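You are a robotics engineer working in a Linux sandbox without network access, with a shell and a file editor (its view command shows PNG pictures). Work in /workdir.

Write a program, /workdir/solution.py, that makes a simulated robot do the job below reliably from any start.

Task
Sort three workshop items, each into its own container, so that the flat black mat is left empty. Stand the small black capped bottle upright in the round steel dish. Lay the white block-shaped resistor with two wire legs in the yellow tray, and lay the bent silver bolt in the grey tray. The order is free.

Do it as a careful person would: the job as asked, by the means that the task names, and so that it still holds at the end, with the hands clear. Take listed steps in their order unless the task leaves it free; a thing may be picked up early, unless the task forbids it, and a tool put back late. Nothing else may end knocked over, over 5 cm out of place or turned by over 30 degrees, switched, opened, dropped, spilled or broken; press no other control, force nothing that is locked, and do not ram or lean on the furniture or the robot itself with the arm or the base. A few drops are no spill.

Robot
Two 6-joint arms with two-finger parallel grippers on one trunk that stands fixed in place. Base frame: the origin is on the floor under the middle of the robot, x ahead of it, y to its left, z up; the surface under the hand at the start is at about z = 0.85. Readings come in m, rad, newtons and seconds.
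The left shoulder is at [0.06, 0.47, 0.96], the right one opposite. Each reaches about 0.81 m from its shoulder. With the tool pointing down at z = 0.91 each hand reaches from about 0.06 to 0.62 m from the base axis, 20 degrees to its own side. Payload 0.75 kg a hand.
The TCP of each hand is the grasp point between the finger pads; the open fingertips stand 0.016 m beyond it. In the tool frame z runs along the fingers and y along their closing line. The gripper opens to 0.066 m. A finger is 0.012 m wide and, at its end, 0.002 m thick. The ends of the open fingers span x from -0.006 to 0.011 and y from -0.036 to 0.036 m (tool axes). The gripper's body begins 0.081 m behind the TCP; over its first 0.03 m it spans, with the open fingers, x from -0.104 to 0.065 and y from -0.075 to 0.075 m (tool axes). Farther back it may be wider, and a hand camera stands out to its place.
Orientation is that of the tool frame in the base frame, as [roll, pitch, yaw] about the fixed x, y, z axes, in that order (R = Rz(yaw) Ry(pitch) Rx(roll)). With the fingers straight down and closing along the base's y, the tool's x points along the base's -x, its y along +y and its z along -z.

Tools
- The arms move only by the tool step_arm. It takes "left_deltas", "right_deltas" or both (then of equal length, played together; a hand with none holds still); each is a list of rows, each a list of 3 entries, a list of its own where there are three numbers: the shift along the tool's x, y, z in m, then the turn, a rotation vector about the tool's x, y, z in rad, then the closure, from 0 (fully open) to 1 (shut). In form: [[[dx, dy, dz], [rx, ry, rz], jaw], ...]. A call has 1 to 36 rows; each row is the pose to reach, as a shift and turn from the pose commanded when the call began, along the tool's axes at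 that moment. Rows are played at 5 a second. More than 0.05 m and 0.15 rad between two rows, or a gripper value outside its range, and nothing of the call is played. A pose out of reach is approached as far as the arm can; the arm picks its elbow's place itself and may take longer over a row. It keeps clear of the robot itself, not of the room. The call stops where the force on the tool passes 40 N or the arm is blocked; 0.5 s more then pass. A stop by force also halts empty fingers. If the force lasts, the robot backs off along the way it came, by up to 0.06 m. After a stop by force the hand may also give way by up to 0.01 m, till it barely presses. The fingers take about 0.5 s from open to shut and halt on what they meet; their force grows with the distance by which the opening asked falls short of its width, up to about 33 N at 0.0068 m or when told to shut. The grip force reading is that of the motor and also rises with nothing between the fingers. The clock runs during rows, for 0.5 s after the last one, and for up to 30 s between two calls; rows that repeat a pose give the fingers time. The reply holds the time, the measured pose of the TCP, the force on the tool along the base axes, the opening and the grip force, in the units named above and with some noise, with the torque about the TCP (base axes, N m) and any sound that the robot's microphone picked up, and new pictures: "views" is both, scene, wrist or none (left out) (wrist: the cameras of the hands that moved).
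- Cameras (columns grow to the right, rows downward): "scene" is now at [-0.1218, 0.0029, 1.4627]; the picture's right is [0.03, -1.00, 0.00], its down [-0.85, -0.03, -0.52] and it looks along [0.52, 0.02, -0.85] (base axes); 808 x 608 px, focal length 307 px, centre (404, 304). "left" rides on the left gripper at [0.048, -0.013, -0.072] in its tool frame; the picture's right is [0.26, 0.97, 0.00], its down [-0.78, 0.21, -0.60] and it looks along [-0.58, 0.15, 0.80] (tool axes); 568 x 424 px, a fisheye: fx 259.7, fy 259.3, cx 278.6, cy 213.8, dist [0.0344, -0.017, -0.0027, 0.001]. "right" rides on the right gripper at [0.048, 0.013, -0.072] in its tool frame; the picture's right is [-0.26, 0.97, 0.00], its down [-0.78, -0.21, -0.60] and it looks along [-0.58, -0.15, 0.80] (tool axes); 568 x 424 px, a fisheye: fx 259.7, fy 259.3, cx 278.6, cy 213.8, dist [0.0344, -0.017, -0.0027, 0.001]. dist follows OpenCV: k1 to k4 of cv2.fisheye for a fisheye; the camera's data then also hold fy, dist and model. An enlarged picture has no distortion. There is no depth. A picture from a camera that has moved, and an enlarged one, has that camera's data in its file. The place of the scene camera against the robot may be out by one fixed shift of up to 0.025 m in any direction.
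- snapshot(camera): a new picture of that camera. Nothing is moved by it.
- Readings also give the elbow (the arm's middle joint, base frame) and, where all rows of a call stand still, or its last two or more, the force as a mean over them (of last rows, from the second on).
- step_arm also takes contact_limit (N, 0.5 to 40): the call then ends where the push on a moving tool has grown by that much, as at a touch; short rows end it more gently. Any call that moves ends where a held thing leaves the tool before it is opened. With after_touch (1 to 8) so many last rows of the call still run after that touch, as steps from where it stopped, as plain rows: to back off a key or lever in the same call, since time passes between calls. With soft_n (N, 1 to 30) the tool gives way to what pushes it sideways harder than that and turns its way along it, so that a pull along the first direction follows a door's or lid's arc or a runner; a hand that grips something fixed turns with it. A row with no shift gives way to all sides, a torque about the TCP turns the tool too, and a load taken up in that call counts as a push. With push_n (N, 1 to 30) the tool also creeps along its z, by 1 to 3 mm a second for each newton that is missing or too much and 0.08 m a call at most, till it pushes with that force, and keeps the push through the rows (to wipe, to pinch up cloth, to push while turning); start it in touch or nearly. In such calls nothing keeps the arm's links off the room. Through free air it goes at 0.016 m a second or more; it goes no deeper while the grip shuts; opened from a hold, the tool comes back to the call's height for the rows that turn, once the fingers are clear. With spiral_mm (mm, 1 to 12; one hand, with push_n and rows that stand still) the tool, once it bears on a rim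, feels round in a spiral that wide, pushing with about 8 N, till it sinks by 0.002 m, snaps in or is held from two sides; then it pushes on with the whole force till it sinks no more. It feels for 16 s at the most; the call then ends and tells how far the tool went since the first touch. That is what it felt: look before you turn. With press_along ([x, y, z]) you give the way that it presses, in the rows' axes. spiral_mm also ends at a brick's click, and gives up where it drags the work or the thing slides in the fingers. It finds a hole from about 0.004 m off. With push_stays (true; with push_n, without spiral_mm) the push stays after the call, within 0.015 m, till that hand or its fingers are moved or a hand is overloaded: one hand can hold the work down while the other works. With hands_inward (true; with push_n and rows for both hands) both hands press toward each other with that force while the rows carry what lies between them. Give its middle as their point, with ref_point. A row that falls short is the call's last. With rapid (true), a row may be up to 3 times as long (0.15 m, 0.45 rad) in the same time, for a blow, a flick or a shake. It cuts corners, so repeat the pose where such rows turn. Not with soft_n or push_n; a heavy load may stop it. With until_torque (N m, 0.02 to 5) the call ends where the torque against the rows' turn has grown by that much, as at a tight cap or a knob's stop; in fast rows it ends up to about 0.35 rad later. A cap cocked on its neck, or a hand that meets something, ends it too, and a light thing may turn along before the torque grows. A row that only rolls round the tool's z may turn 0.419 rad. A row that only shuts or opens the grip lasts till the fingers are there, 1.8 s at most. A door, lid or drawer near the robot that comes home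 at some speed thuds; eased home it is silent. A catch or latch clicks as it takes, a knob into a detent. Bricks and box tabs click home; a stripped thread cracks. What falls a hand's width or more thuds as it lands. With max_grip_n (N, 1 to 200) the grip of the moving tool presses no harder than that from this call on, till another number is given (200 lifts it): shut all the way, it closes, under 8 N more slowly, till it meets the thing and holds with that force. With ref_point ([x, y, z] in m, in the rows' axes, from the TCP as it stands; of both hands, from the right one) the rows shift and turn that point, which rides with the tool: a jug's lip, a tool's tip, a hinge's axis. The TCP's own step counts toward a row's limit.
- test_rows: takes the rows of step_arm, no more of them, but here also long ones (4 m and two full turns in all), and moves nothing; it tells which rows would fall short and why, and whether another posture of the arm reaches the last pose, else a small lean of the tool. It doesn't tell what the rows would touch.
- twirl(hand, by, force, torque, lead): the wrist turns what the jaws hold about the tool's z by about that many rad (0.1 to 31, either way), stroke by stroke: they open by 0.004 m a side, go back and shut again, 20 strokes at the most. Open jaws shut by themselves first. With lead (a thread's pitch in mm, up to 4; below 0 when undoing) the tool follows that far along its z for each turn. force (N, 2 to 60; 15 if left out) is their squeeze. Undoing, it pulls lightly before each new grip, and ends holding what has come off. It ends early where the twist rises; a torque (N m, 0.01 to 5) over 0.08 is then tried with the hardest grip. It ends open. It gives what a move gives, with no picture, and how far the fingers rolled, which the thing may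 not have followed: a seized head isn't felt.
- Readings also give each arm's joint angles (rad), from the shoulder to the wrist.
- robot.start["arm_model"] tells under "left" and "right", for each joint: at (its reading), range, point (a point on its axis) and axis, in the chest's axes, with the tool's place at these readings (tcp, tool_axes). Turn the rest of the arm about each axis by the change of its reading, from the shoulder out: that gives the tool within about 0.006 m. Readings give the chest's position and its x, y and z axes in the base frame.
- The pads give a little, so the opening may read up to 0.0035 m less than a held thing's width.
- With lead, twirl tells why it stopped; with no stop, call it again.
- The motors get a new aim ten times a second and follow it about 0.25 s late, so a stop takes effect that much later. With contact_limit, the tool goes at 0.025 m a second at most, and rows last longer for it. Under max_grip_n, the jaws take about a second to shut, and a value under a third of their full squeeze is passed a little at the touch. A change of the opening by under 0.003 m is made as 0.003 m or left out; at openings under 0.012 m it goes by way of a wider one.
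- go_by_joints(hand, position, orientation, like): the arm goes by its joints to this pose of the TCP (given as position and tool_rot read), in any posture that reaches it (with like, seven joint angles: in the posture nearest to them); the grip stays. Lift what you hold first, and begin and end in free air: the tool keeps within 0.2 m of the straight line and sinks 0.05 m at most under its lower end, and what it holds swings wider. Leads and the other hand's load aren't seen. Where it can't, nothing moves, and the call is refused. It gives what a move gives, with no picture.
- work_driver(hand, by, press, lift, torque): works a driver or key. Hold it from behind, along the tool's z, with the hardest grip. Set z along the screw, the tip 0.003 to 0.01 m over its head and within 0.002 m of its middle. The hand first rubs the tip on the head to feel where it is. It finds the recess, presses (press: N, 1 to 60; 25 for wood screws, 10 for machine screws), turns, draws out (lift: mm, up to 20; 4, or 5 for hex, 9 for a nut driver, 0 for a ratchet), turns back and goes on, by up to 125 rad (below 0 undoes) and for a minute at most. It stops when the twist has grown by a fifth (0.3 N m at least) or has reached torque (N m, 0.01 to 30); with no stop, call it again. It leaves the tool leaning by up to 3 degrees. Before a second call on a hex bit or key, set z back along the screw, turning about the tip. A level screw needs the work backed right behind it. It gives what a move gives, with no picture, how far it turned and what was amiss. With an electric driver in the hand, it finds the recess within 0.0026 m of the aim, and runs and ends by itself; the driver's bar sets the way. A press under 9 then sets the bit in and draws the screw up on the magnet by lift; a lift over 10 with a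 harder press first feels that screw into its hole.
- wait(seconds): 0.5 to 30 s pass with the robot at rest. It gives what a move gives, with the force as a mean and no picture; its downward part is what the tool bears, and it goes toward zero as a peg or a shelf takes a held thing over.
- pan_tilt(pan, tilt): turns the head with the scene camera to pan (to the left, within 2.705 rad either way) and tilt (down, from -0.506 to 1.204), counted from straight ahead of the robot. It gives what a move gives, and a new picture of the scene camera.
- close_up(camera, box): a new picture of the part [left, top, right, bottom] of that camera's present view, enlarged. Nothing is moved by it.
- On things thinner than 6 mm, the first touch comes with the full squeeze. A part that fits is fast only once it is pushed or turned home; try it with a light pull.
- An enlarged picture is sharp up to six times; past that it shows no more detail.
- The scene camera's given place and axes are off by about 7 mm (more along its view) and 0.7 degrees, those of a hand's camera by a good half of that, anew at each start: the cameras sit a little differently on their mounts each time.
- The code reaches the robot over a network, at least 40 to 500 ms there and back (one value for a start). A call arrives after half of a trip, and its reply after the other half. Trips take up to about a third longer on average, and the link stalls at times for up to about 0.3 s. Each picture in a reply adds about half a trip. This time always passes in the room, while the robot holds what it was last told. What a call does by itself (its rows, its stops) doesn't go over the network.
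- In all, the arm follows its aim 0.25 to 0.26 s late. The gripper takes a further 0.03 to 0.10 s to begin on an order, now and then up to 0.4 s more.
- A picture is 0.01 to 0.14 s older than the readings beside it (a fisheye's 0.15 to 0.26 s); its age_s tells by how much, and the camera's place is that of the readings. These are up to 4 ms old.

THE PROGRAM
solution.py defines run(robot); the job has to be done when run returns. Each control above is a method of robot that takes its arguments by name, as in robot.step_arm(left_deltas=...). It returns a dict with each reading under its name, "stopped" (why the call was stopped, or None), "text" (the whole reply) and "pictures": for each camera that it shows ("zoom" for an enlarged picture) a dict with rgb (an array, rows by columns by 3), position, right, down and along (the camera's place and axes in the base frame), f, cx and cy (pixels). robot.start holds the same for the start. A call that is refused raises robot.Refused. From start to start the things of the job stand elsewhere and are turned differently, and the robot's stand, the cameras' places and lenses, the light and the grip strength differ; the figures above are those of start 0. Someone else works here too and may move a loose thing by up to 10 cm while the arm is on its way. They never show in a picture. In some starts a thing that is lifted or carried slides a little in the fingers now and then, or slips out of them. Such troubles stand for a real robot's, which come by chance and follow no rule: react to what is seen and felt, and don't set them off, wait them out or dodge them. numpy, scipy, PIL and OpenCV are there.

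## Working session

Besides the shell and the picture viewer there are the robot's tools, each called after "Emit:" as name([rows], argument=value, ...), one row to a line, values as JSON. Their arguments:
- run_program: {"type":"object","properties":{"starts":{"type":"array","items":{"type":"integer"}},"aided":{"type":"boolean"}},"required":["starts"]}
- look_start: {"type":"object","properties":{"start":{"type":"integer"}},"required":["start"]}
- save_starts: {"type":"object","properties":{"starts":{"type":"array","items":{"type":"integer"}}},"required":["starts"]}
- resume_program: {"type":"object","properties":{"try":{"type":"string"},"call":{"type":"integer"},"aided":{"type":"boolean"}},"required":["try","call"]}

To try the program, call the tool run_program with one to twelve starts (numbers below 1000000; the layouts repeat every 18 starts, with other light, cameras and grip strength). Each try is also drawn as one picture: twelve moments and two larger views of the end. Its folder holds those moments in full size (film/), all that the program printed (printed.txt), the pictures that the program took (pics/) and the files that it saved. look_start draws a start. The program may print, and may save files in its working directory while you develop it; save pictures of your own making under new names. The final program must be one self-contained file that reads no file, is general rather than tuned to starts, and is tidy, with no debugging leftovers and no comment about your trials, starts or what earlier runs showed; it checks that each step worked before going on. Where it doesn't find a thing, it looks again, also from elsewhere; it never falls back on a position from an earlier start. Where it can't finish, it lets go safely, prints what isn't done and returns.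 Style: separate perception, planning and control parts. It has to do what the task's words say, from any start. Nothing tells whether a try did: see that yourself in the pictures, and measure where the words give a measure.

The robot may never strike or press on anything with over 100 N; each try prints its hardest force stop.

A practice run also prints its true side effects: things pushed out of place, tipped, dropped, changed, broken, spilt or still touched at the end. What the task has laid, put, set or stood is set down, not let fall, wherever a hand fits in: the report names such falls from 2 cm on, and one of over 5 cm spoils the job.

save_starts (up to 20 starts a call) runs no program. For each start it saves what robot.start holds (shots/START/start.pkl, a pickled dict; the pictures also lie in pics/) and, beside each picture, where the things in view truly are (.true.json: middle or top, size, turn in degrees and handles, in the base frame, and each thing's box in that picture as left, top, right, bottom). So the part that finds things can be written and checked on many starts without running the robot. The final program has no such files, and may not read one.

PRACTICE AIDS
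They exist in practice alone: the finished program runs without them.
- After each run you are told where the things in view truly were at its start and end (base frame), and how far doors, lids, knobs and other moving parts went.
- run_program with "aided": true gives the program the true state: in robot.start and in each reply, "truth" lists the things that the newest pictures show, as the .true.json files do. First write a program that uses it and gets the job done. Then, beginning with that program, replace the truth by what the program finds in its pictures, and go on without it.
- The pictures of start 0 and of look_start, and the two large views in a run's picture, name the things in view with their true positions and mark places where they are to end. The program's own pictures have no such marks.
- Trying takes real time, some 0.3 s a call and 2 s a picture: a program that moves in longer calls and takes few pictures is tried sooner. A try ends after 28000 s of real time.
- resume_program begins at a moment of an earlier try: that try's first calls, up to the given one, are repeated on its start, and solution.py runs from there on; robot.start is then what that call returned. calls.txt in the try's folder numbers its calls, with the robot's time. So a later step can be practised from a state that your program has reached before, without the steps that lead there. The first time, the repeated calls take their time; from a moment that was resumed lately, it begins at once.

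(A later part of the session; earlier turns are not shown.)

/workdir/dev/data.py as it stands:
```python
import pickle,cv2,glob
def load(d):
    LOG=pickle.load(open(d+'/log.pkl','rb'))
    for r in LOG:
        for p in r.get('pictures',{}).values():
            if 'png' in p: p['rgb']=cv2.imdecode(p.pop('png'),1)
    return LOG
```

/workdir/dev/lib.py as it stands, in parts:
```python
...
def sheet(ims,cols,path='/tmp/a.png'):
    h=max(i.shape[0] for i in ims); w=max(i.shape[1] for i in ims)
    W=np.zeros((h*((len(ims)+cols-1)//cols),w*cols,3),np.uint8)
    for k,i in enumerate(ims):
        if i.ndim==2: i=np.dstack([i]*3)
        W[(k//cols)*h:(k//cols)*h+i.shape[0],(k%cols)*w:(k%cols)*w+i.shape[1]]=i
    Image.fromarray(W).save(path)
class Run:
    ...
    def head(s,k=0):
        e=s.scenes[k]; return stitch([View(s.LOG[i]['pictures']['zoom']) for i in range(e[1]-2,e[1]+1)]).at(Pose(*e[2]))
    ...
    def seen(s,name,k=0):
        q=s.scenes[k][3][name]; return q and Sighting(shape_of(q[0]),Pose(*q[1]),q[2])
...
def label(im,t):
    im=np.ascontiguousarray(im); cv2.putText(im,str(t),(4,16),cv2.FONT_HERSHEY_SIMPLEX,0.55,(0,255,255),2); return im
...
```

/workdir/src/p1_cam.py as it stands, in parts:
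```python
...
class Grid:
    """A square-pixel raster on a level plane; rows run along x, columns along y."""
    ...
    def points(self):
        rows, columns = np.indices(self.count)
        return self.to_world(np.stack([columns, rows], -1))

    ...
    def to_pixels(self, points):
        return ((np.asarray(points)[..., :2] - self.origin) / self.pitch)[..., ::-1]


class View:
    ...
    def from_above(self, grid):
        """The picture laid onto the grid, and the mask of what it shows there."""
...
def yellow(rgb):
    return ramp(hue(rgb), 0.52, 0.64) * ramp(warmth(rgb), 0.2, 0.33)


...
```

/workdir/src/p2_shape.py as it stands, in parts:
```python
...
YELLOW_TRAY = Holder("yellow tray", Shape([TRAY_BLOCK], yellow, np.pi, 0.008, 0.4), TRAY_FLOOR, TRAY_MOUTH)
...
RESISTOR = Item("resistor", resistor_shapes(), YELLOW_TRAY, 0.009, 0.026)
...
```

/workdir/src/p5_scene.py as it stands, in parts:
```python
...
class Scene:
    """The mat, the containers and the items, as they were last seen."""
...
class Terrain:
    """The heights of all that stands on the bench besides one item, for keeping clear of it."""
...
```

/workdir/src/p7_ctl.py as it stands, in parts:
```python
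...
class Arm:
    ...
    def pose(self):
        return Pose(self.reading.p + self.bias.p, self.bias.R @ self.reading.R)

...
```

```bash
cd /workdir && cat src/p7_ctl.py src/p8_task.py
```

```text
# ---------------------------------------------------------------------------------------------------
# Control
# ---------------------------------------------------------------------------------------------------

SIDES = {"left": 1, "right": -1}
SAFE_Z = 0.98


class Friction:
    """How far each joint's command has to lead the joint before it moves, backward and forward."""

    def __init__(self, linkage):
        self.linkage = linkage
        self.learned = np.zeros((2, 6))

    def lead(self, joints, forward):
        lever = length(self.linkage.wrist(self.linkage.pose(joints))[:2]) - 0.45
        usual = np.array([[-2.3, -37 - 81 * lever, -14, -1.5, -3, -3], [2.3, -5.5 - 41 * lever, -0.5, 1.5, 3, 3]])
        return (usual / 1000 + self.learned)[forward.astype(int), np.arange(6)]

    def learn(self, joints, forward, moved, lead):
        """Takes in the lead at which the joints that were to move have come to rest."""
        surprise = np.clip(lead - self.lead(joints, forward), -0.012, 0.012) * moved
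        self.learned += np.where([~forward, forward], 0.9, 0.4) * surprise


class Arm:
    """One arm with its gripper. Poses are true ones; the readings are off by a bias that pictures reveal."""

    def __init__(self, robot, hand):
        self.robot, self.hand = robot, hand
        self.linkage = Linkage(robot.start["arm_model"][hand], robot.start["chest position"])
        self.friction = Friction(self.linkage)
        self.bias = Pose.flat(0, 0, 0)
        self._read(robot.start)
        self.command, self.asked_opening = self.reading, self.opening

    def _read(self, reply):
        self.reply = reply
        self.reading = Pose(np.array(reply[self.hand + "_position"]),
                            Rotation.from_euler("xyz", reply[self.hand + "_tool_rot"]).as_matrix())
        self.opening = reply[self.hand + "_opening"]
        self.lift = reply.get(self.hand + "_mean force", reply[self.hand + "_wrist_force"])[2]

    @property
    def pose(self):
        return Pose(self.reading.p + self.bias.p, self.bias.R @ self.reading.R)

    def is_at(self, pose):
        self.bias = Pose(pose.p - self.reading.p, pose.R @ self.reading.R.T)

    def _as_read(self, pose):
        return self.linkage.within_reach(Pose(pose.p - self.bias.p, self.bias.R.T @ pose.R))

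    def _play(self, commands):
        """Plays commanded poses as rows; tells whether all of them were played."""
        jaw = float(np.clip(1 - self.asked_opening / FULL_OPENING, 0, 1))
        steps = [self.command.inverse() @ command for command in commands]
        rows = [[step.p.tolist(), turn_vector(step.R).tolist(), jaw] for step in steps]
        try:
            self._read(self.robot.step_arm(**{self.hand + "_deltas": rows}))
        except self.robot.Refused as refusal:
            print(f"The {self.hand} arm did not move: {refusal}")
            return False
        cut_short = bool(self.reply["stopped"]) or "is now the measured" in self.reply["text"]
        self.command = self.reading if cut_short else commands[-1]
        return not cut_short

    def _schedule(self, poses, pace):
        """Joint angles for each row along the poses, starting and ending gently."""
        corners = np.array([self.linkage.joints(pose) for pose in (self.reading, *map(self._as_read, poses))])
        corners[1:] = np.clip(corners[1:], Linkage.LOWEST - 0.1, Linkage.HIGHEST + 0.1)
        ends = [self.linkage.pose(joints) for joints in corners]
        way = np.cumsum([0] + [max(a.distance(b) / pace, a.angle(b) / 0.1, 1e-6) for a, b in itertools.pairwise(ends)])
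        count = int(np.ceil(way[-1])) + (2 if way[-1] > 1 else 0)
        speeds = np.minimum(np.minimum(np.arange(count) + 1, count - np.arange(count)) / 3, 1)
        marks = np.cumsum(np.r_[0, speeds]) / speeds.sum() * way[-1]
        return np.array([np.interp(marks, way, column) for column in corners.T]).T

    def move(self, *poses, pace=0.022, learn=True):
        """Goes through the poses, each joint led by what its friction takes; tells whether it got to the end."""
        path = self._schedule(poses, pace)
        lead = self.linkage.joints(self.command) - path[0]
        anchor, forward, moved, commands = path[0].copy(), np.zeros(6, bool), np.zeros(6, bool), []
        for joints in path[1:]:
            going = np.abs(joints - anchor) > 0.0012
            forward = np.where(going, joints > anchor, forward)
            anchor, moved = np.where(going, joints, anchor), moved | going
            lead = np.where(moved, self.friction.lead(joints, forward), lead)
            commands.append(self.linkage.pose(joints + lead))
        commands += commands[-1:] * 2
        while commands:
            batch, commands = (commands, []) if len(commands) <= 30 else (commands[:26], commands[26:])
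            if not self._play(batch):
                return False
        if learn:
            joints = self.linkage.joints(self.reading)
            self.friction.learn(joints, forward, moved, self.linkage.joints(self.command) - joints)
        return True

    def lower(self, height):
        """Creeps straight down till the tool is at the height or touches something; tells whether it touched."""
        free, aim = min(max(self.lift, 4.0), 8.0), self.pose.p[2]
        while (left := self.pose.p[2] - height) > 0.0005:
            aim = min(aim, self.pose.p[2]) - min(0.7 * left + 0.0003, 0.003)
            if not self.move(self.pose.raised(aim - self.pose.p[2]), pace=0.003, learn=False):
                return True
            lag = self.pose.p[2] - aim
            if lag > 0.008 or self.lift > free + 5 and lag > min(left, 0.0035):
                return True
        return False

    def set_opening(self, opening):
        self.asked_opening = opening
        self._play([self.command] * 4)

    def park(self):
        """Goes up and out to the side, where it hides nothing of the bench from the head camera."""
        rest = Pose(np.array([0.27, 0.52 * SIDES[self.hand], 1.1]), TOOL_DOWN)
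        if self.pose.p[2] < SAFE_Z:
            self.move(self.pose.raised(SAFE_Z - self.pose.p[2]), pace=0.012)
        self.move(*straight_route(self.linkage, self.pose, rest), pace=0.028)
        self._anchor()

    def _anchor(self):
        """Makes sure of the commanded pose, which is not among the readings."""
        pose = self.reading
        orientation = Rotation.from_matrix(pose.R).as_euler("xyz").tolist()
        try:
            self._read(self.robot.go_by_joints(hand=self.hand, position=pose.p.tolist(), orientation=orientation))
            self.command = pose
        except self.robot.Refused as refusal:
            print(f"The {self.hand} arm stays as it is: {refusal}")


class HandCamera:
    """Takes pictures with an arm's camera and corrects the arm's pose by them."""

    def __init__(self, arm, bench):
        self.arm, self.bench, self.mount = arm, bench, None
        self.on_map = False    # whether the last picture could be matched to the map

    def calibrate(self):
        """Finds where the camera sits on the tool, from a picture of the fingers over the bench."""
        arm = self.arm
        for x, y in ((0.27, 0.44), (0.24, 0.38), (0.3, 0.5), (0.3, 0.3), (0.22, 0.2)):
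            arm.move(Pose(np.array([x, y * SIDES[arm.hand], 1.0]), TOOL_DOWN))
            view = View(arm.robot.close_up(camera=arm.hand, box=[150, 90, 410, 285])["pictures"]["zoom"])
            self.mount = fit_mount(view.at(arm.reading.inverse() @ view.pose), arm.opening)
            if self.mount:
                self.look()
                return
        raise Trouble(f"the {arm.hand} camera doesn't make out its fingers")

    def look(self):
        arm = self.arm
        view = View(arm.robot.snapshot(camera=arm.hand)["pictures"][arm.hand]).at(self.mount)
        view = without_gripper(view, arm.opening)
        placed = self.bench.place(view.at(arm.pose @ self.mount), (0.02, 0.07))
        self.on_map = placed is not None
        if placed:
            arm.is_at(placed.pose @ self.mount.inverse())
        return view.at(arm.pose @ self.mount)


class HeadCamera:
    """Takes sharp, wide pictures of the bench, always from the same place."""

    def __init__(self, robot):
        self.robot, self.pose = robot, None
        self.whole = View(robot.pan_tilt(pan=0.0, tilt=0.9)["pictures"]["scene"])

    def look(self):
        half = np.array([0.37, 0.2775]) * self.whole.focal
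        middles = self.whole.project(WORK_CENTRE - [0.03, 0, 0]) + np.outer([-0.5, 0, 0.5], [self.whole.focal[0], 0])
        boxes = np.rint(np.c_[middles - half, middles + half]).astype(int).tolist()
        view = stitch([View(self.robot.close_up(camera="scene", box=box)["pictures"]["zoom"]) for box in boxes])
        if self.pose is None:
            mat = surest(candidates(view, MAT.shape, WORK_CENTRE, WORK_HALF))
            self.pose = true_head_view(view, mat.pose).pose if mat else view.pose
        return view.at(self.pose)


# ---------------------------------------------------------------------------------------------------
# Task
# ---------------------------------------------------------------------------------------------------

ATTEMPTS, ATTEMPTS_IN_A_ROW = 8, 3
LEEWAY = 0.018    # how far an item may lie from where it was seen without calling for a new plan
LOOKOUTS = ((0.28, 0.38), (0.45, 0.38), (0.45, 0.23), (0.28, 0.23), (0.28, 0.07), (0.45, 0.07))


class Transfer:
    """Moves one item with one hand, from where it lies to its target."""

    def __init__(self, camera, planner, grasp):
        self.camera, self.arm, self.planner, self.grasp = camera, camera.arm, planner, grasp
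        self.scene, self.item, self.seen = planner.scene, grasp.item, grasp.seen
        self.load = [grasp.hold.inverse().apply(filled(part)) for part in grasp.shape.parts]

    def do(self, target):
        source = self._reach()
        self.scene.forget(self.item)
        try:
            self.arm.set_opening(0.0)
            self._set_down(target.pose @ self.grasp.hold, target.holder)
        except Trouble:
            self._put_back(source)
            raise
        self._check_placed(target)

    def _holds(self):
        return 0.45 * self.item.width < self.arm.opening < self.item.width + 0.005

    def _check_hold(self):
        if self.arm.asked_opening == 0 and not self._holds():
            raise Trouble(f"the {self.item.name} is not in the fingers")

    def _travel(self, goal, points, margin):
        for _ in range(3):
            self._check_hold()
            if self.arm.move(*self.planner.route(self.arm.hand, self.arm.pose, goal, points, margin)):
                return self._check_hold()
        raise Trouble("the arm is held up")

    def _come_down(self, aim, heights):
        """Lowers the tool from height to height over the pose that aim() gives, and lines it up at each."""
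        arm = self.arm
        for height in (*heights, None):
            for _ in range(3):
                goal = aim()
                if length((goal.p - arm.pose.p)[:2]) < 0.0035 and goal.angle(arm.pose) < 0.06:
                    break
                arm.move(goal.raised(arm.pose.p[2] - goal.p[2]), pace=0.008)
            if height and not arm.move(goal.raised(height), pace=0.008):
                self._check_hold()
                raise Trouble("the hand was stopped on its way down")
        return goal

    def _reach(self):
        """Brings the open fingers around the item; returns the tool's pose there."""
        over = self.seen.shape.height - self.grasp.tool.apply(FINGERTIP)[2]
        self.arm.asked_opening = self.item.opening
        self._travel((self.seen.pose @ self.grasp.tool).raised(over + HOVER), gripper_points(self.item.opening), HOVER)
        self._recognise()
        goal = self._come_down(self._aim_at_item, (over + 0.006, 0.005))
        self.arm.lower(goal.p[2] + (0.0005 if self.camera.on_map else -0.003))
        return goal

    def _recognise(self):
        """Makes sure from close by that the item lies as the plan has it."""
        view = self.camera.look()
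        seen = shows_well(view, self.seen) and self.scene.spot(self.item, view, self.seen.pose.p, 0.045)
        if seen and (seen.shape is not self.seen.shape or seen.pose.distance(self.seen.pose) > LEEWAY):
            self.scene.witness(self.item, seen)
            raise Trouble(f"the {self.item.name} lies otherwise than it seemed")

    def _aim_at_item(self):
        view = self.scene.unobstructed(self.camera.look(), self.item)
        if shows_well(view, self.seen):
            seen = follow(view, self.seen)
            if seen.pose.distance(self.grasp.seen.pose) > LEEWAY if seen else match_near(view, self.seen).score < 0.08:
                self.scene.doubt(self.item)
                raise Trouble(f"the {self.item.name} is no longer where it was")
            self.seen = seen or self.seen
        return self.seen.pose @ self.grasp.tool

    def _check_container(self, container):
        """Makes sure that the container is still under the hand; where no wood is in view, it serves as a landmark."""
        view = self.camera.look().without([self.arm.pose.apply(part) for part in self.load], 6)
        known = self.scene.seen[container]
        if not self.camera.on_map and (seen := follow(view, known)):
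            self.arm.is_at(self.arm.pose.shifted(known.pose.p - seen.pose.p))
        elif has_moved(view, known):
            self.scene.forget(container)
            raise Trouble(f"the {container.name} is no longer where it was")

    def _set_down(self, goal, container=None):
        """Carries the item, high enough in case it slides, lowers it by touch and lets go."""
        def aim():
            self._check_hold()
            self.camera.look()
            return goal

        arm, slack, depth = self.arm, self.grasp.slack, container.depth if container else 0.0
        self._travel(goal.raised(depth + slack + HEADROOM), np.vstack([gripper_points(self.item.width), *self.load]),
                     slack + HEADROOM)
        if container:
            self._check_container(container)
        self._come_down(aim, [height for height in (depth + 0.006, slack + 0.002) if height > slack])
        if arm.lower(goal.p[2] + 0.0012):
            arm.move(arm.pose.raised(0.001))
        self._check_hold()
        self._let_go()

    def _let_go(self):
        self.arm.set_opening(max(release_opening(self.item), self.arm.opening + 0.006))
        self.arm.move(self.arm.pose.raised(self.grasp.slack + HOVER), pace=0.008)

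    def _put_back(self, source):
        """Returns the item to where it was picked up or, failing that, sets it down where the hand is."""
        try:
            self._check_hold()
            self._set_down(source)
        except Trouble:
            if self._holds():
                self.arm.lower(BENCH_Z + self.grasp.hold.p[2])
            self._let_go()

    def _check_placed(self, target):
        view = self.scene.unobstructed(self.camera.look(), self.item)
        seen = follow(view, Sighting(self.grasp.shape, target.pose, 0.0))
        if seen and seen.pose.distance(target.pose) < 0.012:
            self.scene.witness(self.item, seen)


class Job:
    """Sorts the items one by one, with a fresh look at the bench after each attempt."""

    def __init__(self, robot):
        self.arms = {hand: Arm(robot, hand) for hand in SIDES}
        for arm in self.arms.values():
            arm.park()
        self.head = HeadCamera(robot)
        self.scene = Scene(self.head.look())
        bench = BenchMap(self.scene.view)
        self.cameras = {hand: HandCamera(arm, bench) for hand, arm in self.arms.items()}

    def unsorted(self):
        return [item for item in ITEMS if not self.scene.is_home(item)]

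    def do(self):
        attempts = dict.fromkeys(ITEMS, 0)
        while waiting := [item for item in self.unsorted() if attempts[item] < ATTEMPTS]:
            item = min(waiting, key=lambda item: attempts[item] // ATTEMPTS_IN_A_ROW)
            attempts[item] += 1
            try:
                if missing := [thing for thing in (item.home, item) if not self.scene.seen[thing]]:
                    attempts[item] += 1
                    self._look_around(missing[0])
                else:
                    self._transfer(item)
            except Trouble as trouble:
                print(f"Looking again: {trouble}.")
            self.scene.update(self.head.look())

    @contextmanager
    def _using(self, hand):
        """The hand's camera, ready for use; the arm is parked again afterwards."""
        camera = self.cameras[hand]
        try:
            if not camera.mount:
                camera.calibrate()
            yield camera
        finally:
            camera.arm.park()

    def _transfer(self, item):
        planner = Planner({hand: arm.linkage for hand, arm in self.arms.items()}, self.scene, item)
        choice = planner.best(planner.grasps())
        if not choice:
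            self.scene.doubt(item)
            raise Trouble(f"the {item.name} is out of reach")
        grasp, target = choice
        with self._using(grasp.hand) as camera:
            Transfer(camera, planner, grasp).do(target)

    def _look_around(self, thing):
        """Passes the hand cameras over the bench, to see what is hidden from the head."""
        for hand, side in SIDES.items():
            with self._using(hand) as camera:
                arm = camera.arm
                for x, y in LOOKOUTS:
                    above = Pose(np.array([x + 0.04, y * side, SAFE_Z]), TOOL_DOWN)
                    arm.move(*straight_route(arm.linkage, arm.pose, above))
                    if seen := self.scene.spot(thing, camera.look(), np.array([x, y * side, BENCH_Z]), 0.11):
                        self.scene.witness(thing, seen)
                        return
        raise Trouble(f"the {thing.name} is nowhere to be seen")


def run(robot):
    job = Job(robot)
    job.do()
    for item in job.unsorted():
        print(f"Not done: the {item.name} is not in the {item.home.name}.")
    if not job.unsorted():
        print("Done: all three items are in their containers.")
```

```bash
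cd /workdir && cat src/p3_calib.py src/p4_map.py; cat dev/lib.py dev/rec.py dev/t13.py dev/v2.py dev/s.py; cat build.sh
```

```text
# ---------------------------------------------------------------------------------------------------
# Perception: where the cameras truly are
# ---------------------------------------------------------------------------------------------------

def refit(view, points, pixels, directions, prior, spread):
    """Moves the camera till the points meet their pixels, each along its direction (scaled by 1 / noise).

    spread is how far the camera may lie from the prior pose: a shift and a turn. Returns the moved view
    and the points' misses in units of their noise.
    """
    unit = np.repeat(spread, 3)

    def misses(step):
        return np.sum((view.at(prior.nudged(step * unit)).project(points) - pixels) * directions, axis=1)

    def cost(step):
        miss = misses(step)
        return np.r_[np.sign(miss) * 2 * np.sqrt(np.log1p(miss ** 2 / 4)), step]

    start = np.r_[view.pose.p - prior.p, turn_vector(view.pose.R @ prior.R.T)] / unit
    step = least_squares(cost, start + 1e-3, diff_step=1e-3, max_nfev=40).x
    return view.at(prior.nudged(step * unit)), np.abs(misses(step))


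def find_edges(view, edges, reach):
    """Points along straight edges, the pixels where the picture brightens most across them, and the normals.

    An edge is its two ends and a point on its dark side.
    """
    found = []
    red = cv2.GaussianBlur(view.rgb[..., 0].astype(np.float32), (0, 0), 0.7)
    across, along = np.arange(-reach, reach + 0.5, 0.5), np.arange(-2, 3)
    for start, end, dark in edges:
        points = start + np.linspace(0.08, 0.92, 20)[:, None] * (end - start)
        pixels = view.project(points)
        tangent = view.project(points + 0.01 * (end - start)) - pixels
        tangent /= np.linalg.norm(tangent, axis=1, keepdims=True)
        normal = tangent[:, ::-1] * [1, -1]
        normal *= np.sign(np.sum((pixels - view.project(dark)) * normal))
        probes = (pixels[:, None, None] + across[:, None, None] * normal[:, None, None]
                  + along[:, None] * tangent[:, None, None])
        profile = cv2.remap(red, probes.reshape(len(points), -1, 2).astype(np.float32), None, cv2.INTER_LINEAR,
                            borderMode=cv2.BORDER_REPLICATE).reshape(probes.shape[:3]).mean(2)
        rise = np.gradient(profile, axis=1)
        darkness = ramp(np.maximum.accumulate(profile, axis=1), 255, 60)
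        rows, best = np.arange(len(points)), (rise * darkness)[:, 1:-1].argmax(1) + 1
        best = np.clip(best + np.array([rise[rows, np.clip(best + k, 0, len(across) - 1)]
                                        for k in range(-2, 3)]).argmax(0) - 2, 1, len(across) - 2)
        offset = across[best] + 0.5 * peak_offset(*(rise[rows, best + k] for k in (-1, 0, 1)))
        clear = rise[rows, best] > 2.5
        found.append((points[clear], (pixels + offset[:, None] * normal)[clear], normal[clear]))
    return [np.vstack(column) for column in zip(*found)]


def fit_to_edges(view, edges, spread, reach):
    """The view with its camera moved so that known edges fall into place, and the share of them that do."""
    prior = view.pose
    for search, noise in ((reach, reach / 4), (reach / 2, 1.0), (3, 0.4)):
        points, pixels, normals = find_edges(view, edges, search)
        view, misses = refit(view, points, pixels, normals / noise, prior, spread)
    return view, np.sum(misses < 2.5) / (20 * len(edges))


def true_head_view(view, mat):
    """Corrects the head camera's height and tilt by the known size of the mat."""
    edges, half = [], MAT_SIZE / 2 - [MAT_EDGE_ROUNDING, 0, 0]
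    for outward in np.array([[1, 0, 0], [0, 1, 0], [-1, 0, 0], [0, -1, 0]]):
        middle, along = outward * half, np.cross(UP, outward) * half
        if (view.pose.p - mat.apply(middle)) @ mat.R @ outward < 0:
            middle = middle + MAT_SIZE * UP
        edges.append(mat.apply([middle - along, middle + along, middle - 0.02 * outward]))
    fitted, share = fit_to_edges(view, edges, (0.03, 0.025), 14)
    if share < 0.5:
        return view
    twist = yawed(turn_vector(view.pose.R @ fitted.pose.R.T)[2])
    return view.at(Pose(np.r_[view.pose.p[:2], fitted.pose.p[2]], twist @ fitted.pose.R))


def finger_edges(opening):
    """The straight edges near the two fingertips, in the tool frame."""
    edges = []
    for side in (-1, 1):
        front, back, back_root, outer, outer_root = (np.array(
            [[8.64, -0.11, 16], [-1.21, -0.11, 16], [-11.13, 2.62, -12], [8.64, 1.86, 16], [12.68, 10.61, -4]]
        ) / 1000 + [0, opening / 2, 0]) * [1, side, 1]
        dark = (front + back + back_root + outer_root) / 4
        edges += [(front, back, dark), (back, back_root, dark), (outer, outer_root, dark)]
    return edges


def fit_mount(view, opening):
    """Where a hand camera sits on its tool, from a view of the fingers placed in the tool frame; or None."""
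    edges = finger_edges(opening)
    points = np.vstack([np.linspace(start, end, 10)[1:-1] for start, end, _ in edges])
    normals = []
    for start, end, dark in map(view.project, map(np.array, edges)):
        normal = (end - start)[::-1] * [1, -1] / length(end - start)
        normals += [normal * np.sign((start - dark) @ normal)] * 8
    shifts = np.array(list(itertools.product(np.linspace(-0.009, 0.009, 19), repeat=3)))
    pixels = view.project(points - shifts[:, None])
    darkness = ramp(cv2.GaussianBlur(view.rgb.max(2).astype(np.float32), (0, 0), 1.5), 150, 70)
    inner, outer = (cv2.remap(darkness, (pixels + step * np.array(normals)).astype(np.float32), None,
                              cv2.INTER_LINEAR, borderMode=cv2.BORDER_REPLICATE) for step in (-4, 4))
    rough = view.at(view.pose.shifted(shifts[(inner - outer).mean(1).argmax()]))
    fitted, share = fit_to_edges(rough, edges, (0.004, 0.006), 10)
    return fitted.pose if share > 0.65 else None


def without_gripper(view, opening):
    """A hand camera's view, placed in the tool frame, less the fingers and the corners that they come from."""
    other = copy.copy(view)
    other.clear = view.clear.copy()
    rows, columns = view.clear.shape
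    for finger, column in zip(finger_parts(opening), (0, columns)):
        pixels = np.vstack([view.project(finger[finger[:, 2] > -0.062]), [column, rows]])
        outline = cv2.convexHull(np.rint(pixels).astype(np.int32))
        cv2.fillConvexPoly(other.clear, outline, 0)
        cv2.polylines(other.clear, [outline], True, 0, 5)
    return other


def grain(view, grid):
    """The wood's pattern on the grid with even contrast, zero off the wood, and the mask of the wood."""
    rgb, clear = view.from_above(grid)
    mask = cv2.morphologyEx(wood(rgb, 0.17).astype(np.float32), cv2.MORPH_CLOSE, np.ones((3, 3)))
    mask = cv2.erode(mask * clear, np.ones((5, 5)))

    def smooth(values, sigma):
        return (cv2.GaussianBlur(values * mask, (0, 0), sigma)
                / np.maximum(cv2.GaussianBlur(mask, (0, 0), sigma), 1e-3))

    shade = np.log(np.maximum(rgb @ np.float32([1, 2, -1.5]), 0) + 30)    # less blue: less glare
    detail = smooth(shade, 0.9) - smooth(shade, 4)
    return mask * detail / np.sqrt(smooth(detail ** 2, 8) + 1e-4), mask


class BenchMap:
    """The bench top as the head camera sees it; places other views by their wood grain."""

    def __init__(self, view):
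        self.view = view

    def _correlations(self, view, pitch, reach):
        """Patches of wood: their places as the view has them, and how well they match the map when shifted."""
        half, shifts = 16, round(reach / pitch)
        foot = view.pose.p + 0.04 * view.pose.R[:, 2]
        span = np.clip(1.8 * (view.pose.p[2] - BENCH_Z), 0.2, 0.32)
        grid = Grid(foot, span, pitch, BENCH_Z)
        seen, mask = grain(view, grid)
        known, known_mask = grain(self.view, Grid(foot, (grid.count // 2 + shifts - 0.5) * pitch, pitch, BENCH_Z))
        places, scores = [], []
        for row, column in itertools.product(*(range(half, count - half, 20) for count in grid.count)):
            patch = np.s_[row - half:row + half + 1, column - half:column + half + 1]
            window = np.s_[row - half:row + half + 1 + 2 * shifts, column - half:column + half + 1 + 2 * shifts]
            if mask[patch].mean() > 0.6 and known_mask[window].mean() > 0.4:
                places.append(grid.to_world((column, row)))
                scores.append(cv2.matchTemplate(known[window], seen[patch], cv2.TM_CCORR)
                              / (np.sum(seen[patch] ** 2) + 0.2 * seen[patch].size))
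        return np.array(places), np.array(scores)

    def _search(self, view, spread):
        """Among poses that fit the best matches of a few patches, the one that suits all patches best."""
        pitch = np.clip(0.009 * (view.pose.p[2] - BENCH_Z), 0.0012, 0.002)
        places, scores = self._correlations(view, pitch, 0.042)
        if len(places) < 8:
            return view
        count, middle, unit = len(places), scores.shape[1] // 2, np.repeat(spread, 3)
        rays = (places - view.pose.p) @ view.pose.R
        slopes = np.stack([view.at(moved := view.pose.nudged(1e-3 * step)).onto_plane(moved.apply(rays), BENCH_Z)
                           - places for step in np.diag(unit)], -1)[:, :2] / (1e-3 * pitch)
        peaks = np.array(np.unravel_index(scores.reshape(count, -1).argmax(1), scores.shape[1:])).T - middle
        chance = np.maximum(scores.max((1, 2)), 0.01) ** 3
        chosen = np.random.default_rng(0).choice(count, (4000, 3), p=chance / chance.sum())
        system, wanted = slopes[chosen].reshape(-1, 6, 6), peaks[chosen].reshape(-1, 6, 1)
        steps = np.linalg.solve(system.transpose(0, 2, 1) @ system + np.eye(6),
                                system.transpose(0, 2, 1) @ wanted)[..., 0]
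        cells = np.rint(np.einsum("pij,hj->ihp", slopes, steps)).astype(int) + middle + 1
        tolerant = np.pad([grow(score, 1) for score in scores], ((0, 0), (1, 1), (1, 1)))
        support = tolerant[(np.arange(count), *np.clip(cells, 0, 2 * middle + 2))].sum(1)
        return view.at(view.pose.nudged(steps[np.argmax(support - 0.1 * np.sum(steps ** 2, 1))] * unit))

    def _polish(self, view, prior, spread, pitch, reach):
        """Fits the pose to the patches' best matches; also gives the share of the patches that agree with it."""
        points, pixels, directions = [], [], []
        places, scores = self._correlations(view, pitch, reach)
        for place, score in zip(places, scores):
            row, column = np.unravel_index(score.argmax(), score.shape)
            if score.max() < 0.3 or min(row, column) == 0 or max(row, column) == len(score) - 1:
                continue
            near = score[row - 1:row + 2, column - 1:column + 2]
            mixed = (near[2, 2] + near[0, 0] - near[0, 2] - near[2, 0]) / 4
            bends, axes = np.linalg.eigh(-np.array([[np.diff(near[:, 1], 2)[0], mixed],
                                                    [mixed, np.diff(near[1], 2)[0]]]))
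            if bends[0] < 0.004:
                continue
            slope = np.array([near[2, 1] - near[0, 1], near[1, 2] - near[1, 0]]) / 2
            shift = np.array([row, column]) - len(score) // 2 + np.clip(axes @ (slope @ axes / bends), -1, 1)
            pixel = view.project(place)
            to_cells = np.linalg.inv((view.project(place + pitch * np.eye(3)[:2]) - pixel).T)
            for bend, axis in zip(bends, axes.T):
                points.append(place + np.r_[shift * pitch, 0])
                pixels.append(pixel)
                directions.append(axis @ to_cells * min(3.0, 8 * np.sqrt(bend)))
        if len(points) < 12:
            return view, 0
        view, misses = refit(view, np.array(points), np.array(pixels), np.array(directions), prior, spread)
        return view, np.sum(misses.reshape(-1, 2).max(1) < 2) / np.clip(len(places), 16, 70)

    def place(self, view, spread):
        """The view with its camera where it truly is, or None; spread tells how far off it may be."""
        prior = view.pose
        view = self._search(view, spread)
        for pitch, reach in ((0.0016, 0.008), (0.0011, 0.004)):
            view, agreeing = self._polish(view, prior, spread, pitch, reach)
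        return view if agreeing > 0.42 else None


import glob,sys,types
_src=''.join(open(f).read() for f in sorted(glob.glob('/workdir/src/p*.py')))
open('/tmp/sol_mod.py','w').write(_src)
sys.path.insert(0,'/tmp'); sys.dont_write_bytecode=True
from sol_mod import *
from data import load
import pickle,time
from PIL import Image
np.set_printoptions(suppress=True,precision=2,linewidth=200)
def truth(LOG):
    T={}
    for r in LOG[:12]:
        for t in r.get('truth',[]):
            if 'centre' in t or t['name'] not in T: T[t['name']]=t
    return T
def tpos(t): return np.array(t.get('centre',t.get('top')))
def draw(img,view,s,col=(0,255,0),scale=1,off=(0,0)):
    for part in s.shape.parts:
        px=(view.project(s.pose.apply(part))+0.5-off)*scale-0.5
        cv2.polylines(img,[cv2.convexHull(np.rint(px*16).astype(np.int32))],True,col,1,cv2.LINE_AA,shift=4)
def crop(view,sights,c,w,h,scale):
    u=view.project(c); x0,y0=int(u[0]-w/2),int(u[1]-h/2)
    im=np.array(Image.fromarray(view.rgb).crop((x0,y0,x0+w,y0+h)).resize((int(w*scale),int(h*scale)),Image.BICUBIC))
    for s in sights: draw(im,view,s,scale=scale,off=(x0,y0))
    return im
def sheet(ims,cols,path='/tmp/a.png'):
    h=max(i.shape[0] for i in ims); w=max(i.shape[1] for i in ims)
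    W=np.zeros((h*((len(ims)+cols-1)//cols),w*cols,3),np.uint8)
    for k,i in enumerate(ims):
        if i.ndim==2: i=np.dstack([i]*3)
        W[(k//cols)*h:(k//cols)*h+i.shape[0],(k%cols)*w:(k%cols)*w+i.shape[1]]=i
    Image.fromarray(W).save(path)
class Run:
    def __init__(s,d):
        s.d=d if '/' in d else sorted(glob.glob('/workdir/runs/*_start'+d))[-1]
        s.LOG=load(s.d); s.EV=pickle.load(open(s.d+'/ev.pkl','rb'))
        s.looks={e[1]:e for e in s.EV if e[0]=='look'}; s.scenes=[e for e in s.EV if e[0]=='scene']
    def head(s,k=0):
        e=s.scenes[k]; return stitch([View(s.LOG[i]['pictures']['zoom']) for i in range(e[1]-2,e[1]+1)]).at(Pose(*e[2]))
    def raw(s,i): return View(next(iter(s.LOG[i]['pictures'].values())))
    def view(s,i):
        _,_,h,cam,tool,op=s.looks[i]; cam,tool=Pose(*cam),Pose(*tool)
        return without_gripper(s.raw(i).at(tool.inverse()@cam),op).at(cam)
    def tool(s,i): return Pose(*s.looks[i][4])
    def seen(s,name,k=0):
        q=s.scenes[k][3][name]; return q and Sighting(shape_of(q[0]),Pose(*q[1]),q[2])
def finger_masks(op): return [np.vstack([f,f[-4:]+[0.03,0,0]]) for f in finger_parts(op)]
def shape_of(k):
    t=next(t for t in (MAT,*CONTAINERS,*ITEMS) if t.name==k[0]); return t.shapes[k[1]] if hasattr(t,'shapes') else t.shape
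def label(im,t):
    im=np.ascontiguousarray(im); cv2.putText(im,str(t),(4,16),cv2.FONT_HERSHEY_SIMPLEX,0.55,(0,255,255),2); return im
def masked(v):
    im=v.rgb.copy(); cv2.drawContours(im,cv2.findContours(v.clear,cv2.RETR_LIST,cv2.CHAIN_APPROX_NONE)[0],-1,(0,255,0),1); return im


# ---- development recorder (not part of the final program) ----
import pickle, traceback, time
np.set_printoptions(suppress=True, precision=1, linewidth=200)
LOG, EV, TXT, TRUTH = [], [], [], {}
def note(*a): TXT.append('[%d %.0fs] ' % (len(LOG) - 1, NOW[0]) + ' '.join(str(x) for x in a))
NOW = [0.0]
class Proxy:
    def __init__(s, robot):
        s._r = robot; s.start = robot.start; s.Refused = robot.Refused; LOG.append(robot.start)
    def __getattr__(s, name):
        def call(**k):
            try: r = getattr(s._r, name)(**k)
            except s.Refused as e:
                note('REFUSED', name, e); raise
            LOG.append(dict(r, call=name, args=k)); NOW[0] = r.get('time_s', NOW[0])
            for t in r.get('truth', []):
                if 'centre' in t and t['name'] in ('flux bottle', 'bent bolt', 'power resistor', 'parts tray', 'scrap tray', 'steel parts dish'):
                    o = TRUTH.get(t['name']); TRUTH['now ' + t['name']] = t
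                    if o is None or length(np.subtract(o['centre'], t['centre'])) > 0.0012 or abs(o['yaw'] - t['yaw']) > 1.5 or abs(o['tilt'] - t['tilt']) > 1.5:
                        note('   truth', t['name'], t['centre'], 'yaw', t['yaw'], 'tilt', t['tilt'], t['foot_top_z']); TRUTH[t['name']] = t
            if r.get('stopped') or 'is now the measured' in r.get('text', ''): note('STOP', r['stopped'], '|', r['text'].split('time_s')[0][:260].replace('\n', ' '))
            if 'sound' in r.get('text', '').lower(): note('SOUND', [l for l in r['text'].split('\n') if 'sound' in l.lower()])
            return r
        return call
def hook(owner, name):
    def deco(f):
        old = owner[name] if isinstance(owner, dict) else getattr(owner, name)
        new = lambda *a, **k: f(old, *a, **k)
        owner.__setitem__(name, new) if isinstance(owner, dict) else setattr(owner, name, new)
    return deco
def P(p): return (np.array(p) * 1e3).round(1)
def T(pose): return (pose.p.copy(), pose.R.copy())
@hook(Arm, 'move')
def _(old, s, *poses, **k):
    ok = old(s, *poses, **k); g = poses[-1]
    note(' move', s.hand[0], 'tip', P(g.apply(FINGERTIP)), 'err', P(s.pose.p - g.p), '%.1fdeg' % np.degrees(s.pose.angle(g)), 'F', np.array(s.reply[s.hand + '_wrist_force']).round(), 'op %.1f' % (s.opening * 1e3), '' if ok else 'CUT')
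    return ok
@hook(Arm, 'set_opening')
def _(old, s, o, **k):
    old(s, o, **k); note(' grip', s.hand[0], o, '-> %.1f' % (s.opening * 1e3), s.reply[s.hand + '_grip_force'], 'tip', P(s.pose.apply(FINGERTIP)))
@hook(BenchMap, 'place')
def _(old, s, v, sp):
    r = old(s, v, sp)
    if r is None: note('PLACE FAILED')
    return r
@hook(HandCamera, 'look')
def _(old, s, *a, **k):
    b = s.arm.pose; v = old(s, *a, **k); a = s.arm
    note(' look', a.hand[0], 'tip', P(a.pose.apply(FINGERTIP)), 'shift', P(a.pose.apply(FINGERTIP) - b.apply(FINGERTIP)), '%.1fdeg' % np.degrees(b.angle(a.pose)), 'bias', P(a.bias.p), np.degrees(turn_vector(a.bias.R)))
    EV.append(('look', len(LOG) - 1, a.hand, T(v.pose), T(a.pose), a.opening)); return v
@hook(Scene, 'spot')
def _(old, s, t, v, c, h):
    r = old(s, t, v, c, h); note('  spot', t.name, r and '%d %.2f %s' % (key(r.shape)[1], r.score, P(r.pose.p - c))); return r
@hook(globals(), 'has_moved')
def _(old, v, k):
    r = old(v, k); note('  MOVED' if r else '  stays', key(k.shape)[0], '%.2f' % match_near(v, k).score); return r
@hook(Arm, 'lower')
def _(old, s, h):
    r = old(s, h); note(' lower', 'touched' if r else '', 'left %.1f' % (1e3 * (s.pose.p[2] - h))); return r
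NAMES = {BOTTLE: 'flux bottle', BOLT: 'bent bolt', RESISTOR: 'power resistor'}
@hook(Transfer, '_check_hold')
def _(old, s):
    t = TRUTH.get('now ' + NAMES[s.item]); a = s.arm
    if t and a.asked_opening == 0:
        if 'off' not in TRUTH: TRUTH['off'] = (s.seen.pose.p - t['centre']) * [1, 1, 0]
        rel = a.pose.inverse() @ Pose.flat(*(t['centre'] + TRUTH['off']), np.radians(t['yaw']))
        if hasattr(s, 'rel'):
            d = a.pose.R @ (rel.p - s.rel.p); ang = np.degrees(rel.angle(s.rel))
            if length(d) > 0.016 or abs(d[2]) > 0.005 or abs(t['tilt'] - s.tilt) > 9 or ang > 8:
                note('SLIDE', s.item.name, 'world', P(d), 'tool', P(rel.p - s.rel.p), 'turn %.0f' % ang, 'tilt', s.tilt, t['tilt'], 'op %.1f' % (1e3 * a.opening)); s.rel, s.tilt = rel, t['tilt']
        else: s.rel, s.tilt = rel, t['tilt']
    old(s)
@hook(HandCamera, 'calibrate')
def _(old, s):
    r = old(s); note(' mount', s.mount and P(s.mount.p)); return r
@hook(globals(), 'follow')
def _(old, v, s):
    r = old(v, s); q = r or sharpen(v, s)
    if v.fisheye is not None or r is None: note('  follow', '' if r else 'LOST', '%.2f' % q.score, 'shift', P(q.pose.p - s.pose.p)[:2], '%.1fdeg' % np.degrees(wrap(q.pose.yaw - s.pose.yaw)))
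    EV.append(('follow', len(LOG) - 1, key(s.shape), T(s.pose), T(q.pose), q.score)); return r
def key(shape):
    for t in (MAT, *CONTAINERS):
        if t.shape is shape: return (t.name, 0)
    for t in ITEMS:
        if shape in t.shapes: return (t.name, t.shapes.index(shape))
@hook(Scene, 'update')
def _(old, s, v):
    old(s, v); EV.append(('scene', len(LOG) - 1, T(v.pose), {k.name: q and (key(q.shape), T(q.pose), q.score) for k, q in s.seen.items()}))
    note('SCENE', '; '.join(k.name.split()[0] + (' -' if q is None else ' %d %.2f %s y%.0f' % (key(q.shape)[1], q.score, P(q.pose.p).round().astype(int), np.degrees(q.pose.yaw))) for k, q in s.seen.items()), 'home', [s.is_home(i) for i in ITEMS])
@hook(Planner, 'best')
def _(old, s, gs):
    c = old(s, gs)
    if c:
        g, t = c; tool = g.seen.pose @ g.tool
        note('PLAN', s.item.name, g.hand, 'cost %.2f %.2f' % (g.cost, s._placing_cost(g, t)), 'lean %.0f roll %.0f' % (np.degrees(np.arccos(min(1, -tool.R[2, 2]))), np.degrees(np.arcsin(tool.R[2, 1]))), t.holder and t.holder.name, P(t.pose.p), 'y%.0f' % np.degrees(t.pose.yaw))
        EV.append(('plan', len(LOG) - 1, key(g.shape), g.hand, T(g.hold), T(t.pose)))
    return c
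_tinit = Trouble.__init__
Trouble.__init__ = lambda s, *a: (note('TROUBLE', *a), _tinit(s, *a))[1]
_run = run
def run(robot):
    try: _run(Proxy(robot))
    except BaseException:
        note(traceback.format_exc()); raise
    finally:
        open('dev.txt', 'w').write('\n'.join(TXT) + '\n')
        for r in LOG:
            r['pictures'] = {c: dict({k: v for k, v in p.items() if k != 'rgb'}, png=cv2.imencode('.png', p['rgb'])[1]) for c, p in r.get('pictures', {}).items()}
        pickle.dump(LOG, open('log.pkl', 'wb')); pickle.dump(EV, open('ev.pkl', 'wb'))
from lib import *
# planner on the recorded surveys
for d in sorted(glob.glob('../runs/004*')):
    LOG=load(d); T=truth(LOG); t0=time.time(); st=LOG[0]
    v0=stitch([View(r['pictures']['zoom']) for r in LOG if r.get('tag')=='tile'])
    v=true_head_view(v0,surest(candidates(v0,MAT.shape,WORK_CENTRE,WORK_HALF)).pose)
    S=Scene(v); print(d,'%.1fs'%(time.time()-t0),[(k.name,round(s.score,2),round(np.degrees(s.pose.yaw))) if s else None for k,s in S.seen.items()],T['scrap tray']['yaw'])
    L={h:Linkage(st['arm_model'][h],st['chest position']) for h in SIDES}
    for it in ITEMS:
        t0=time.time(); P=Planner(L,S,it); t1=time.time(); c=P.best(P.grasps())
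        if not c: print('  none'); continue
        g,t=c; tool=g.seen.pose@g.tool
        print('  ',it.name,g.hand,'cost %.2f %.2f'%(g.cost,P._placing_cost(g,t)),'lean %.0f roll %.0f'%(np.degrees(np.arccos(-tool.R[2,2])),np.degrees(np.arcsin(tool.R[2,1]))),t.holder and t.holder.name,((S.seen[it.home].pose.inverse()@t.pose).p*1e3).round(),L[g.hand].joints(tool),L[g.hand].joints(t.pose@g.hold)[[2,5]],'%.1f %.1fs'%(t1-t0,time.time()-t1))
        S.seen[it]=Sighting(g.shape,t.pose,1)
        if it is BOTTLE: H=P.terrain
    if d[-2:] in('21','30'): sheet([np.clip((H.exact-0.85)*5000,0,255).astype(np.uint8)[::-1,::-1].repeat(2,0).repeat(2,1)],1,'/tmp/h%s.png'%d[-2:])
from lib import *
import sys
ims=[]
for a in sys.argv[1:]:
    st,i=a.split(':'); i=int(i); R=Run(st); v=R.view(i); im=masked(v)
    for e in R.EV:
        if e[0]=='follow' and e[1]==i:
            draw(im,v,Sighting(shape_of(e[2]),Pose(*e[3]),0),(255,0,255)); draw(im,v,Sighting(shape_of(e[2]),Pose(*e[4]),0),(0,255,255))
    ims.append(label(cv2.resize(im,(426,318),interpolation=cv2.INTER_AREA),a))
sheet(ims,3)
import sys,glob,re
# short digest of runs: python s.py <run number or prefix> [regex]
pat=re.compile(sys.argv[2] if len(sys.argv)>2 else r'SLIDE|MOVED|PLAN|TROUBLE|STOP|SOUND|LOST|REFUSED|Error|CUT|line ')
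for d in sorted(glob.glob('/workdir/runs/'+sys.argv[1]+'*')):
    try: L=open(d+'/dev.txt').read().split('\n')
    except FileNotFoundError: print(d,'no log'); continue
    print('==',d.split('/')[-1],'fails',sum('PLACE FAILED' in l for l in L),'looks',sum(' look ' in l for l in L))
    for l in L:
        if pat.search(l): print(l[:210])
#!/bin/bash
cd /workdir; cat src/p*.py > solution.py; [ "$1" = dev ] && cat dev/rec.py >> solution.py; python -c "import ast;ast.parse(open('solution.py').read())"; wc -l solution.py
```

```bash
cd /workdir/dev && cat > t30.py <<'EOF'
from lib import *
import sys
ims=[]
for st in sys.argv[1:]:
    R=Run(st)
    k=[i for i,e in enumerate(R.scenes)][2]
    v=R.head(k); S=Scene(v)
    for t in S.seen: S.seen[t]=R.seen(t.name,k)
    T=Terrain(S,RESISTOR); y=S.seen[YELLOW_TRAY]
    g=Grid(y.pose.p,0.065,0.0004,0.852); rgb,_=v.from_above(g)
    ims.append(label(rgb[::-1,::-1].astype(np.uint8),st))
    ims.append((yellow(rgb)[::-1,::-1]*255).astype(np.uint8))
    cells=T.grid.to_pixels(g.points()).astype(np.float32)
    h=cv2.remap(T.exact,cells,None,cv2.INTER_NEAREST)
    ims.append(np.clip((h-0.85)*8000,0,255).astype(np.uint8)[::-1,::-1])
sheet(ims,3)
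EOF
python t30.py 50 52 54 55; grep -n "" ../runs/008_start54/dev.txt | sed -n '/PLAN resistor/,$p' | cut -c1-200 | tail -48
```

```text
145:[99 170s]   spot resistor 0 0.59 [0.5 0.3 0. ]
146:[100 170s]  look l tip [356.5 140.9 887.8] shift [ 0.  -0.1  0.1] 0.0deg bias [-8.7  3.1 -0.3] [-0.8 -0.5  1.7]
147:[100 170s]   follow  0.65 shift [0.4 0.4] 0.2deg
148:[101 173s]  move l tip [358.2 140.9 874. ] err [ 0.1 -0.  -1.8] 0.2deg F [ 2. -3.  5.] op 26.3 
149:[102 173s]  look l tip [358.1 141.1 871.9] shift [-0.2  0.2 -0.4] 0.1deg bias [-8.8  3.4 -0.7] [-0.9 -0.5  1.6]
150:[102 173s]   follow  0.71 shift [-0.   0.2] 0.0deg
151:[103 175s]  move l tip [358.2 141.  866.1] err [-0.4 -0.5 -0.3] 0.3deg F [-1.  3.  6.] op 26.3 
152:[104 175s]  look l tip [357.7 140.9 865.9] shift [-0.1  0.4  0.1] 0.2deg bias [-8.9  3.8 -0.7] [-0.8 -0.4  1.7]
153:[104 175s]   follow  0.76 shift [0.1 0.1] -0.1deg
154:[105 177s]  move l tip [357.7 140.9 862.9] err [-0.2 -0.5  0.1] 0.2deg F [-3.  5.  4.] op 26.3 
155:[106 178s]  move l tip [357.4 140.4 861.7] err [ 0.1 -0.1  1. ] 0.1deg F [-1.  2.  5.] op 26.3 
156:[107 180s]  move l tip [357.6 140.3 860.7] err [ 0.1 -0.1  2. ] 0.0deg F [-7. 11.  5.] op 26.3 
157:[108 182s]  move l tip [357.7 140.2 859.6] err [0.2 0.  2.8] 0.1deg F [-1.  1.  9.] op 26.3 
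158:[109 183s]  move l tip [357.9 140.2 858.8] err [ 0.2 -0.1  3.6] 0.2deg F [ 0. -1. 10.] op 26.3 
159:[110 185s]  move l tip [358.1 140.1 858. ] err [ 0.1 -0.1  4.4] 0.0deg F [-4.  6. 10.] op 26.3 
160:[111 187s]  move l tip [358.2 140.  857.2] err [0.1 0.  5.1] 0.1deg F [ 0. -2. 12.] op 26.3 
161:[111 187s]  lower touched left 0.6
162:[112 189s]  grip l 0.0 -> 7.8 25.8 tip [359.  139.4 862.1]
163:[113 194s]    truth power resistor [0.4, -0.016, 0.905] yaw 47.0 tilt 21 [0.89, 0.92]
164:[114 198s]    truth power resistor [0.418, -0.07, 0.896] yaw 98.0 tilt 1 [0.891, 0.901]
165:[114 198s]  move l tip [409.1 -63.3 889. ] err [2.7 0.1 2.9] 0.4deg F [-20.  24.  -2.] op 7.8 
166:[115 198s]  look l tip [409.7 -62.9 894.6] shift [-2.2  0.4  2.6] 0.9deg bias [-11.3   4.3   1.8] [-1.5 -0.7  2.2]
167:[115 198s]   stays yellow tray 0.83
168:[116 198s]  look l tip [409.8 -63.  894.9] shift [ 0.1 -0.1  0.4] 0.1deg bias [-11.2   4.2   2.2] [-1.4 -0.7  2.2]
169:[117 201s]    truth power resistor [0.417, -0.073, 0.881] yaw 98.0 tilt 1 [0.877, 0.886]
170:[117 201s]  move l tip [409.1 -63.3 878.1] err [-0.9 -2.2  2. ] 0.4deg F [-21.  29.  -4.] op 7.8 
171:[118 201s]  look l tip [408.5 -65.5 880.1] shift [ 0.2  0.1 -0.1] 0.2deg bias [-10.9   4.2   2.1] [-1.2 -0.7  2.2]
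172:[119 203s]    truth power resistor [0.417, -0.07, 0.864] yaw 98.0 tilt 1 [0.859, 0.869]
173:[119 203s]  move l tip [409.1 -63.3 863. ] err [0.1 0.4 0.1] 0.4deg F [ 3. -7.  6.] op 7.8 
174:[120 203s]  look l tip [409.4 -62.7 863.6] shift [0.2 0.1 0.5] 0.4deg bias [-10.8   4.3   2.6] [-1.4 -1.   2.3]
175:[121 205s]    truth power resistor [0.417, -0.07, 0.86] yaw 98.0 tilt 1 [0.855, 0.866]
176:[121 205s]  move l tip [409.4 -62.7 860.6] err [ 0.   0.6 -0.8] 0.2deg F [ 3. -4.  6.] op 7.8 
177:[122 206s]    truth power resistor [0.417, -0.07, 0.857] yaw 98.0 tilt 1 [0.852, 0.862]
178:[122 206s]  move l tip [409.4 -62.1 856.8] err [-0.1  0.1 -0.8] 0.4deg F [ 0. -0.  6.] op 7.8 
179:[123 207s]  move l tip [409.3 -62.  855.2] err [ 0.3 -0.8  0.8] 0.3deg F [ 11. -13.  10.] op 7.8 
180:[124 209s]    truth power resistor [0.418, -0.071, 0.856] yaw 98.0 tilt 0 [0.852, 0.861]
181:[124 209s]    truth parts tray [0.415, -0.068, 0.86] yaw -87.0 tilt 0 [0.85, 0.87]
182:[124 209s]  move l tip [409.6 -62.8 854.4] err [ 0.5 -0.7  1.3] 0.3deg F [-5.  5.  7.] op 7.8 
183:[124 209s]  lower  left 0.4
184:[125 210s]    truth power resistor [0.424, -0.071, 0.856] yaw 98.0 tilt 0 [0.852, 0.861]
185:[125 210s]    truth parts tray [0.421, -0.069, 0.86] yaw -87.0 tilt 0 [0.85, 0.87]
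186:[125 210s]  grip l 0.020999999999999998 -> 20.7 0.0 tip [410.1 -64.7 855.8]
187:[126 213s]  move l tip [410.1 -64.7 882.6] err [-0.1  1.  -4. ] 0.5deg F [ 6. -8. -6.] op 21.0 
188:[127 213s]  look l tip [410.  -63.5 878.1] shift [-0.   0.1 -0.5] 0.4deg bias [-10.8   4.4   2.2] [-1.3 -0.7  2.2]
189:[127 213s]   follow  0.79 shift [ 6.8 -1. ] -0.3deg
190:[128 216s]  move l tip [410.  -63.5 966.9] err [-10.3  14.5   0.7] 0.1deg F [ 6. -8. -6.] op 21.0 
191:[129 222s]  move l tip [ 266.3  520.  1084. ] err [0.6 0.2 2.4] 0.4deg F [ -8.  -3. -11.] op 21.0 
192:[133 223s] SCENE steel 0 0.72 [357 407 850] y0; yellow 0 0.78 [413 -62 850] y93; grey 0 0.89 [ 260 -107  850] y149; black 0 0.91 [370 161 850] y180; bottle 0 0.70 [360 405 864] y0; bolt 0 0.43 [ 2
```

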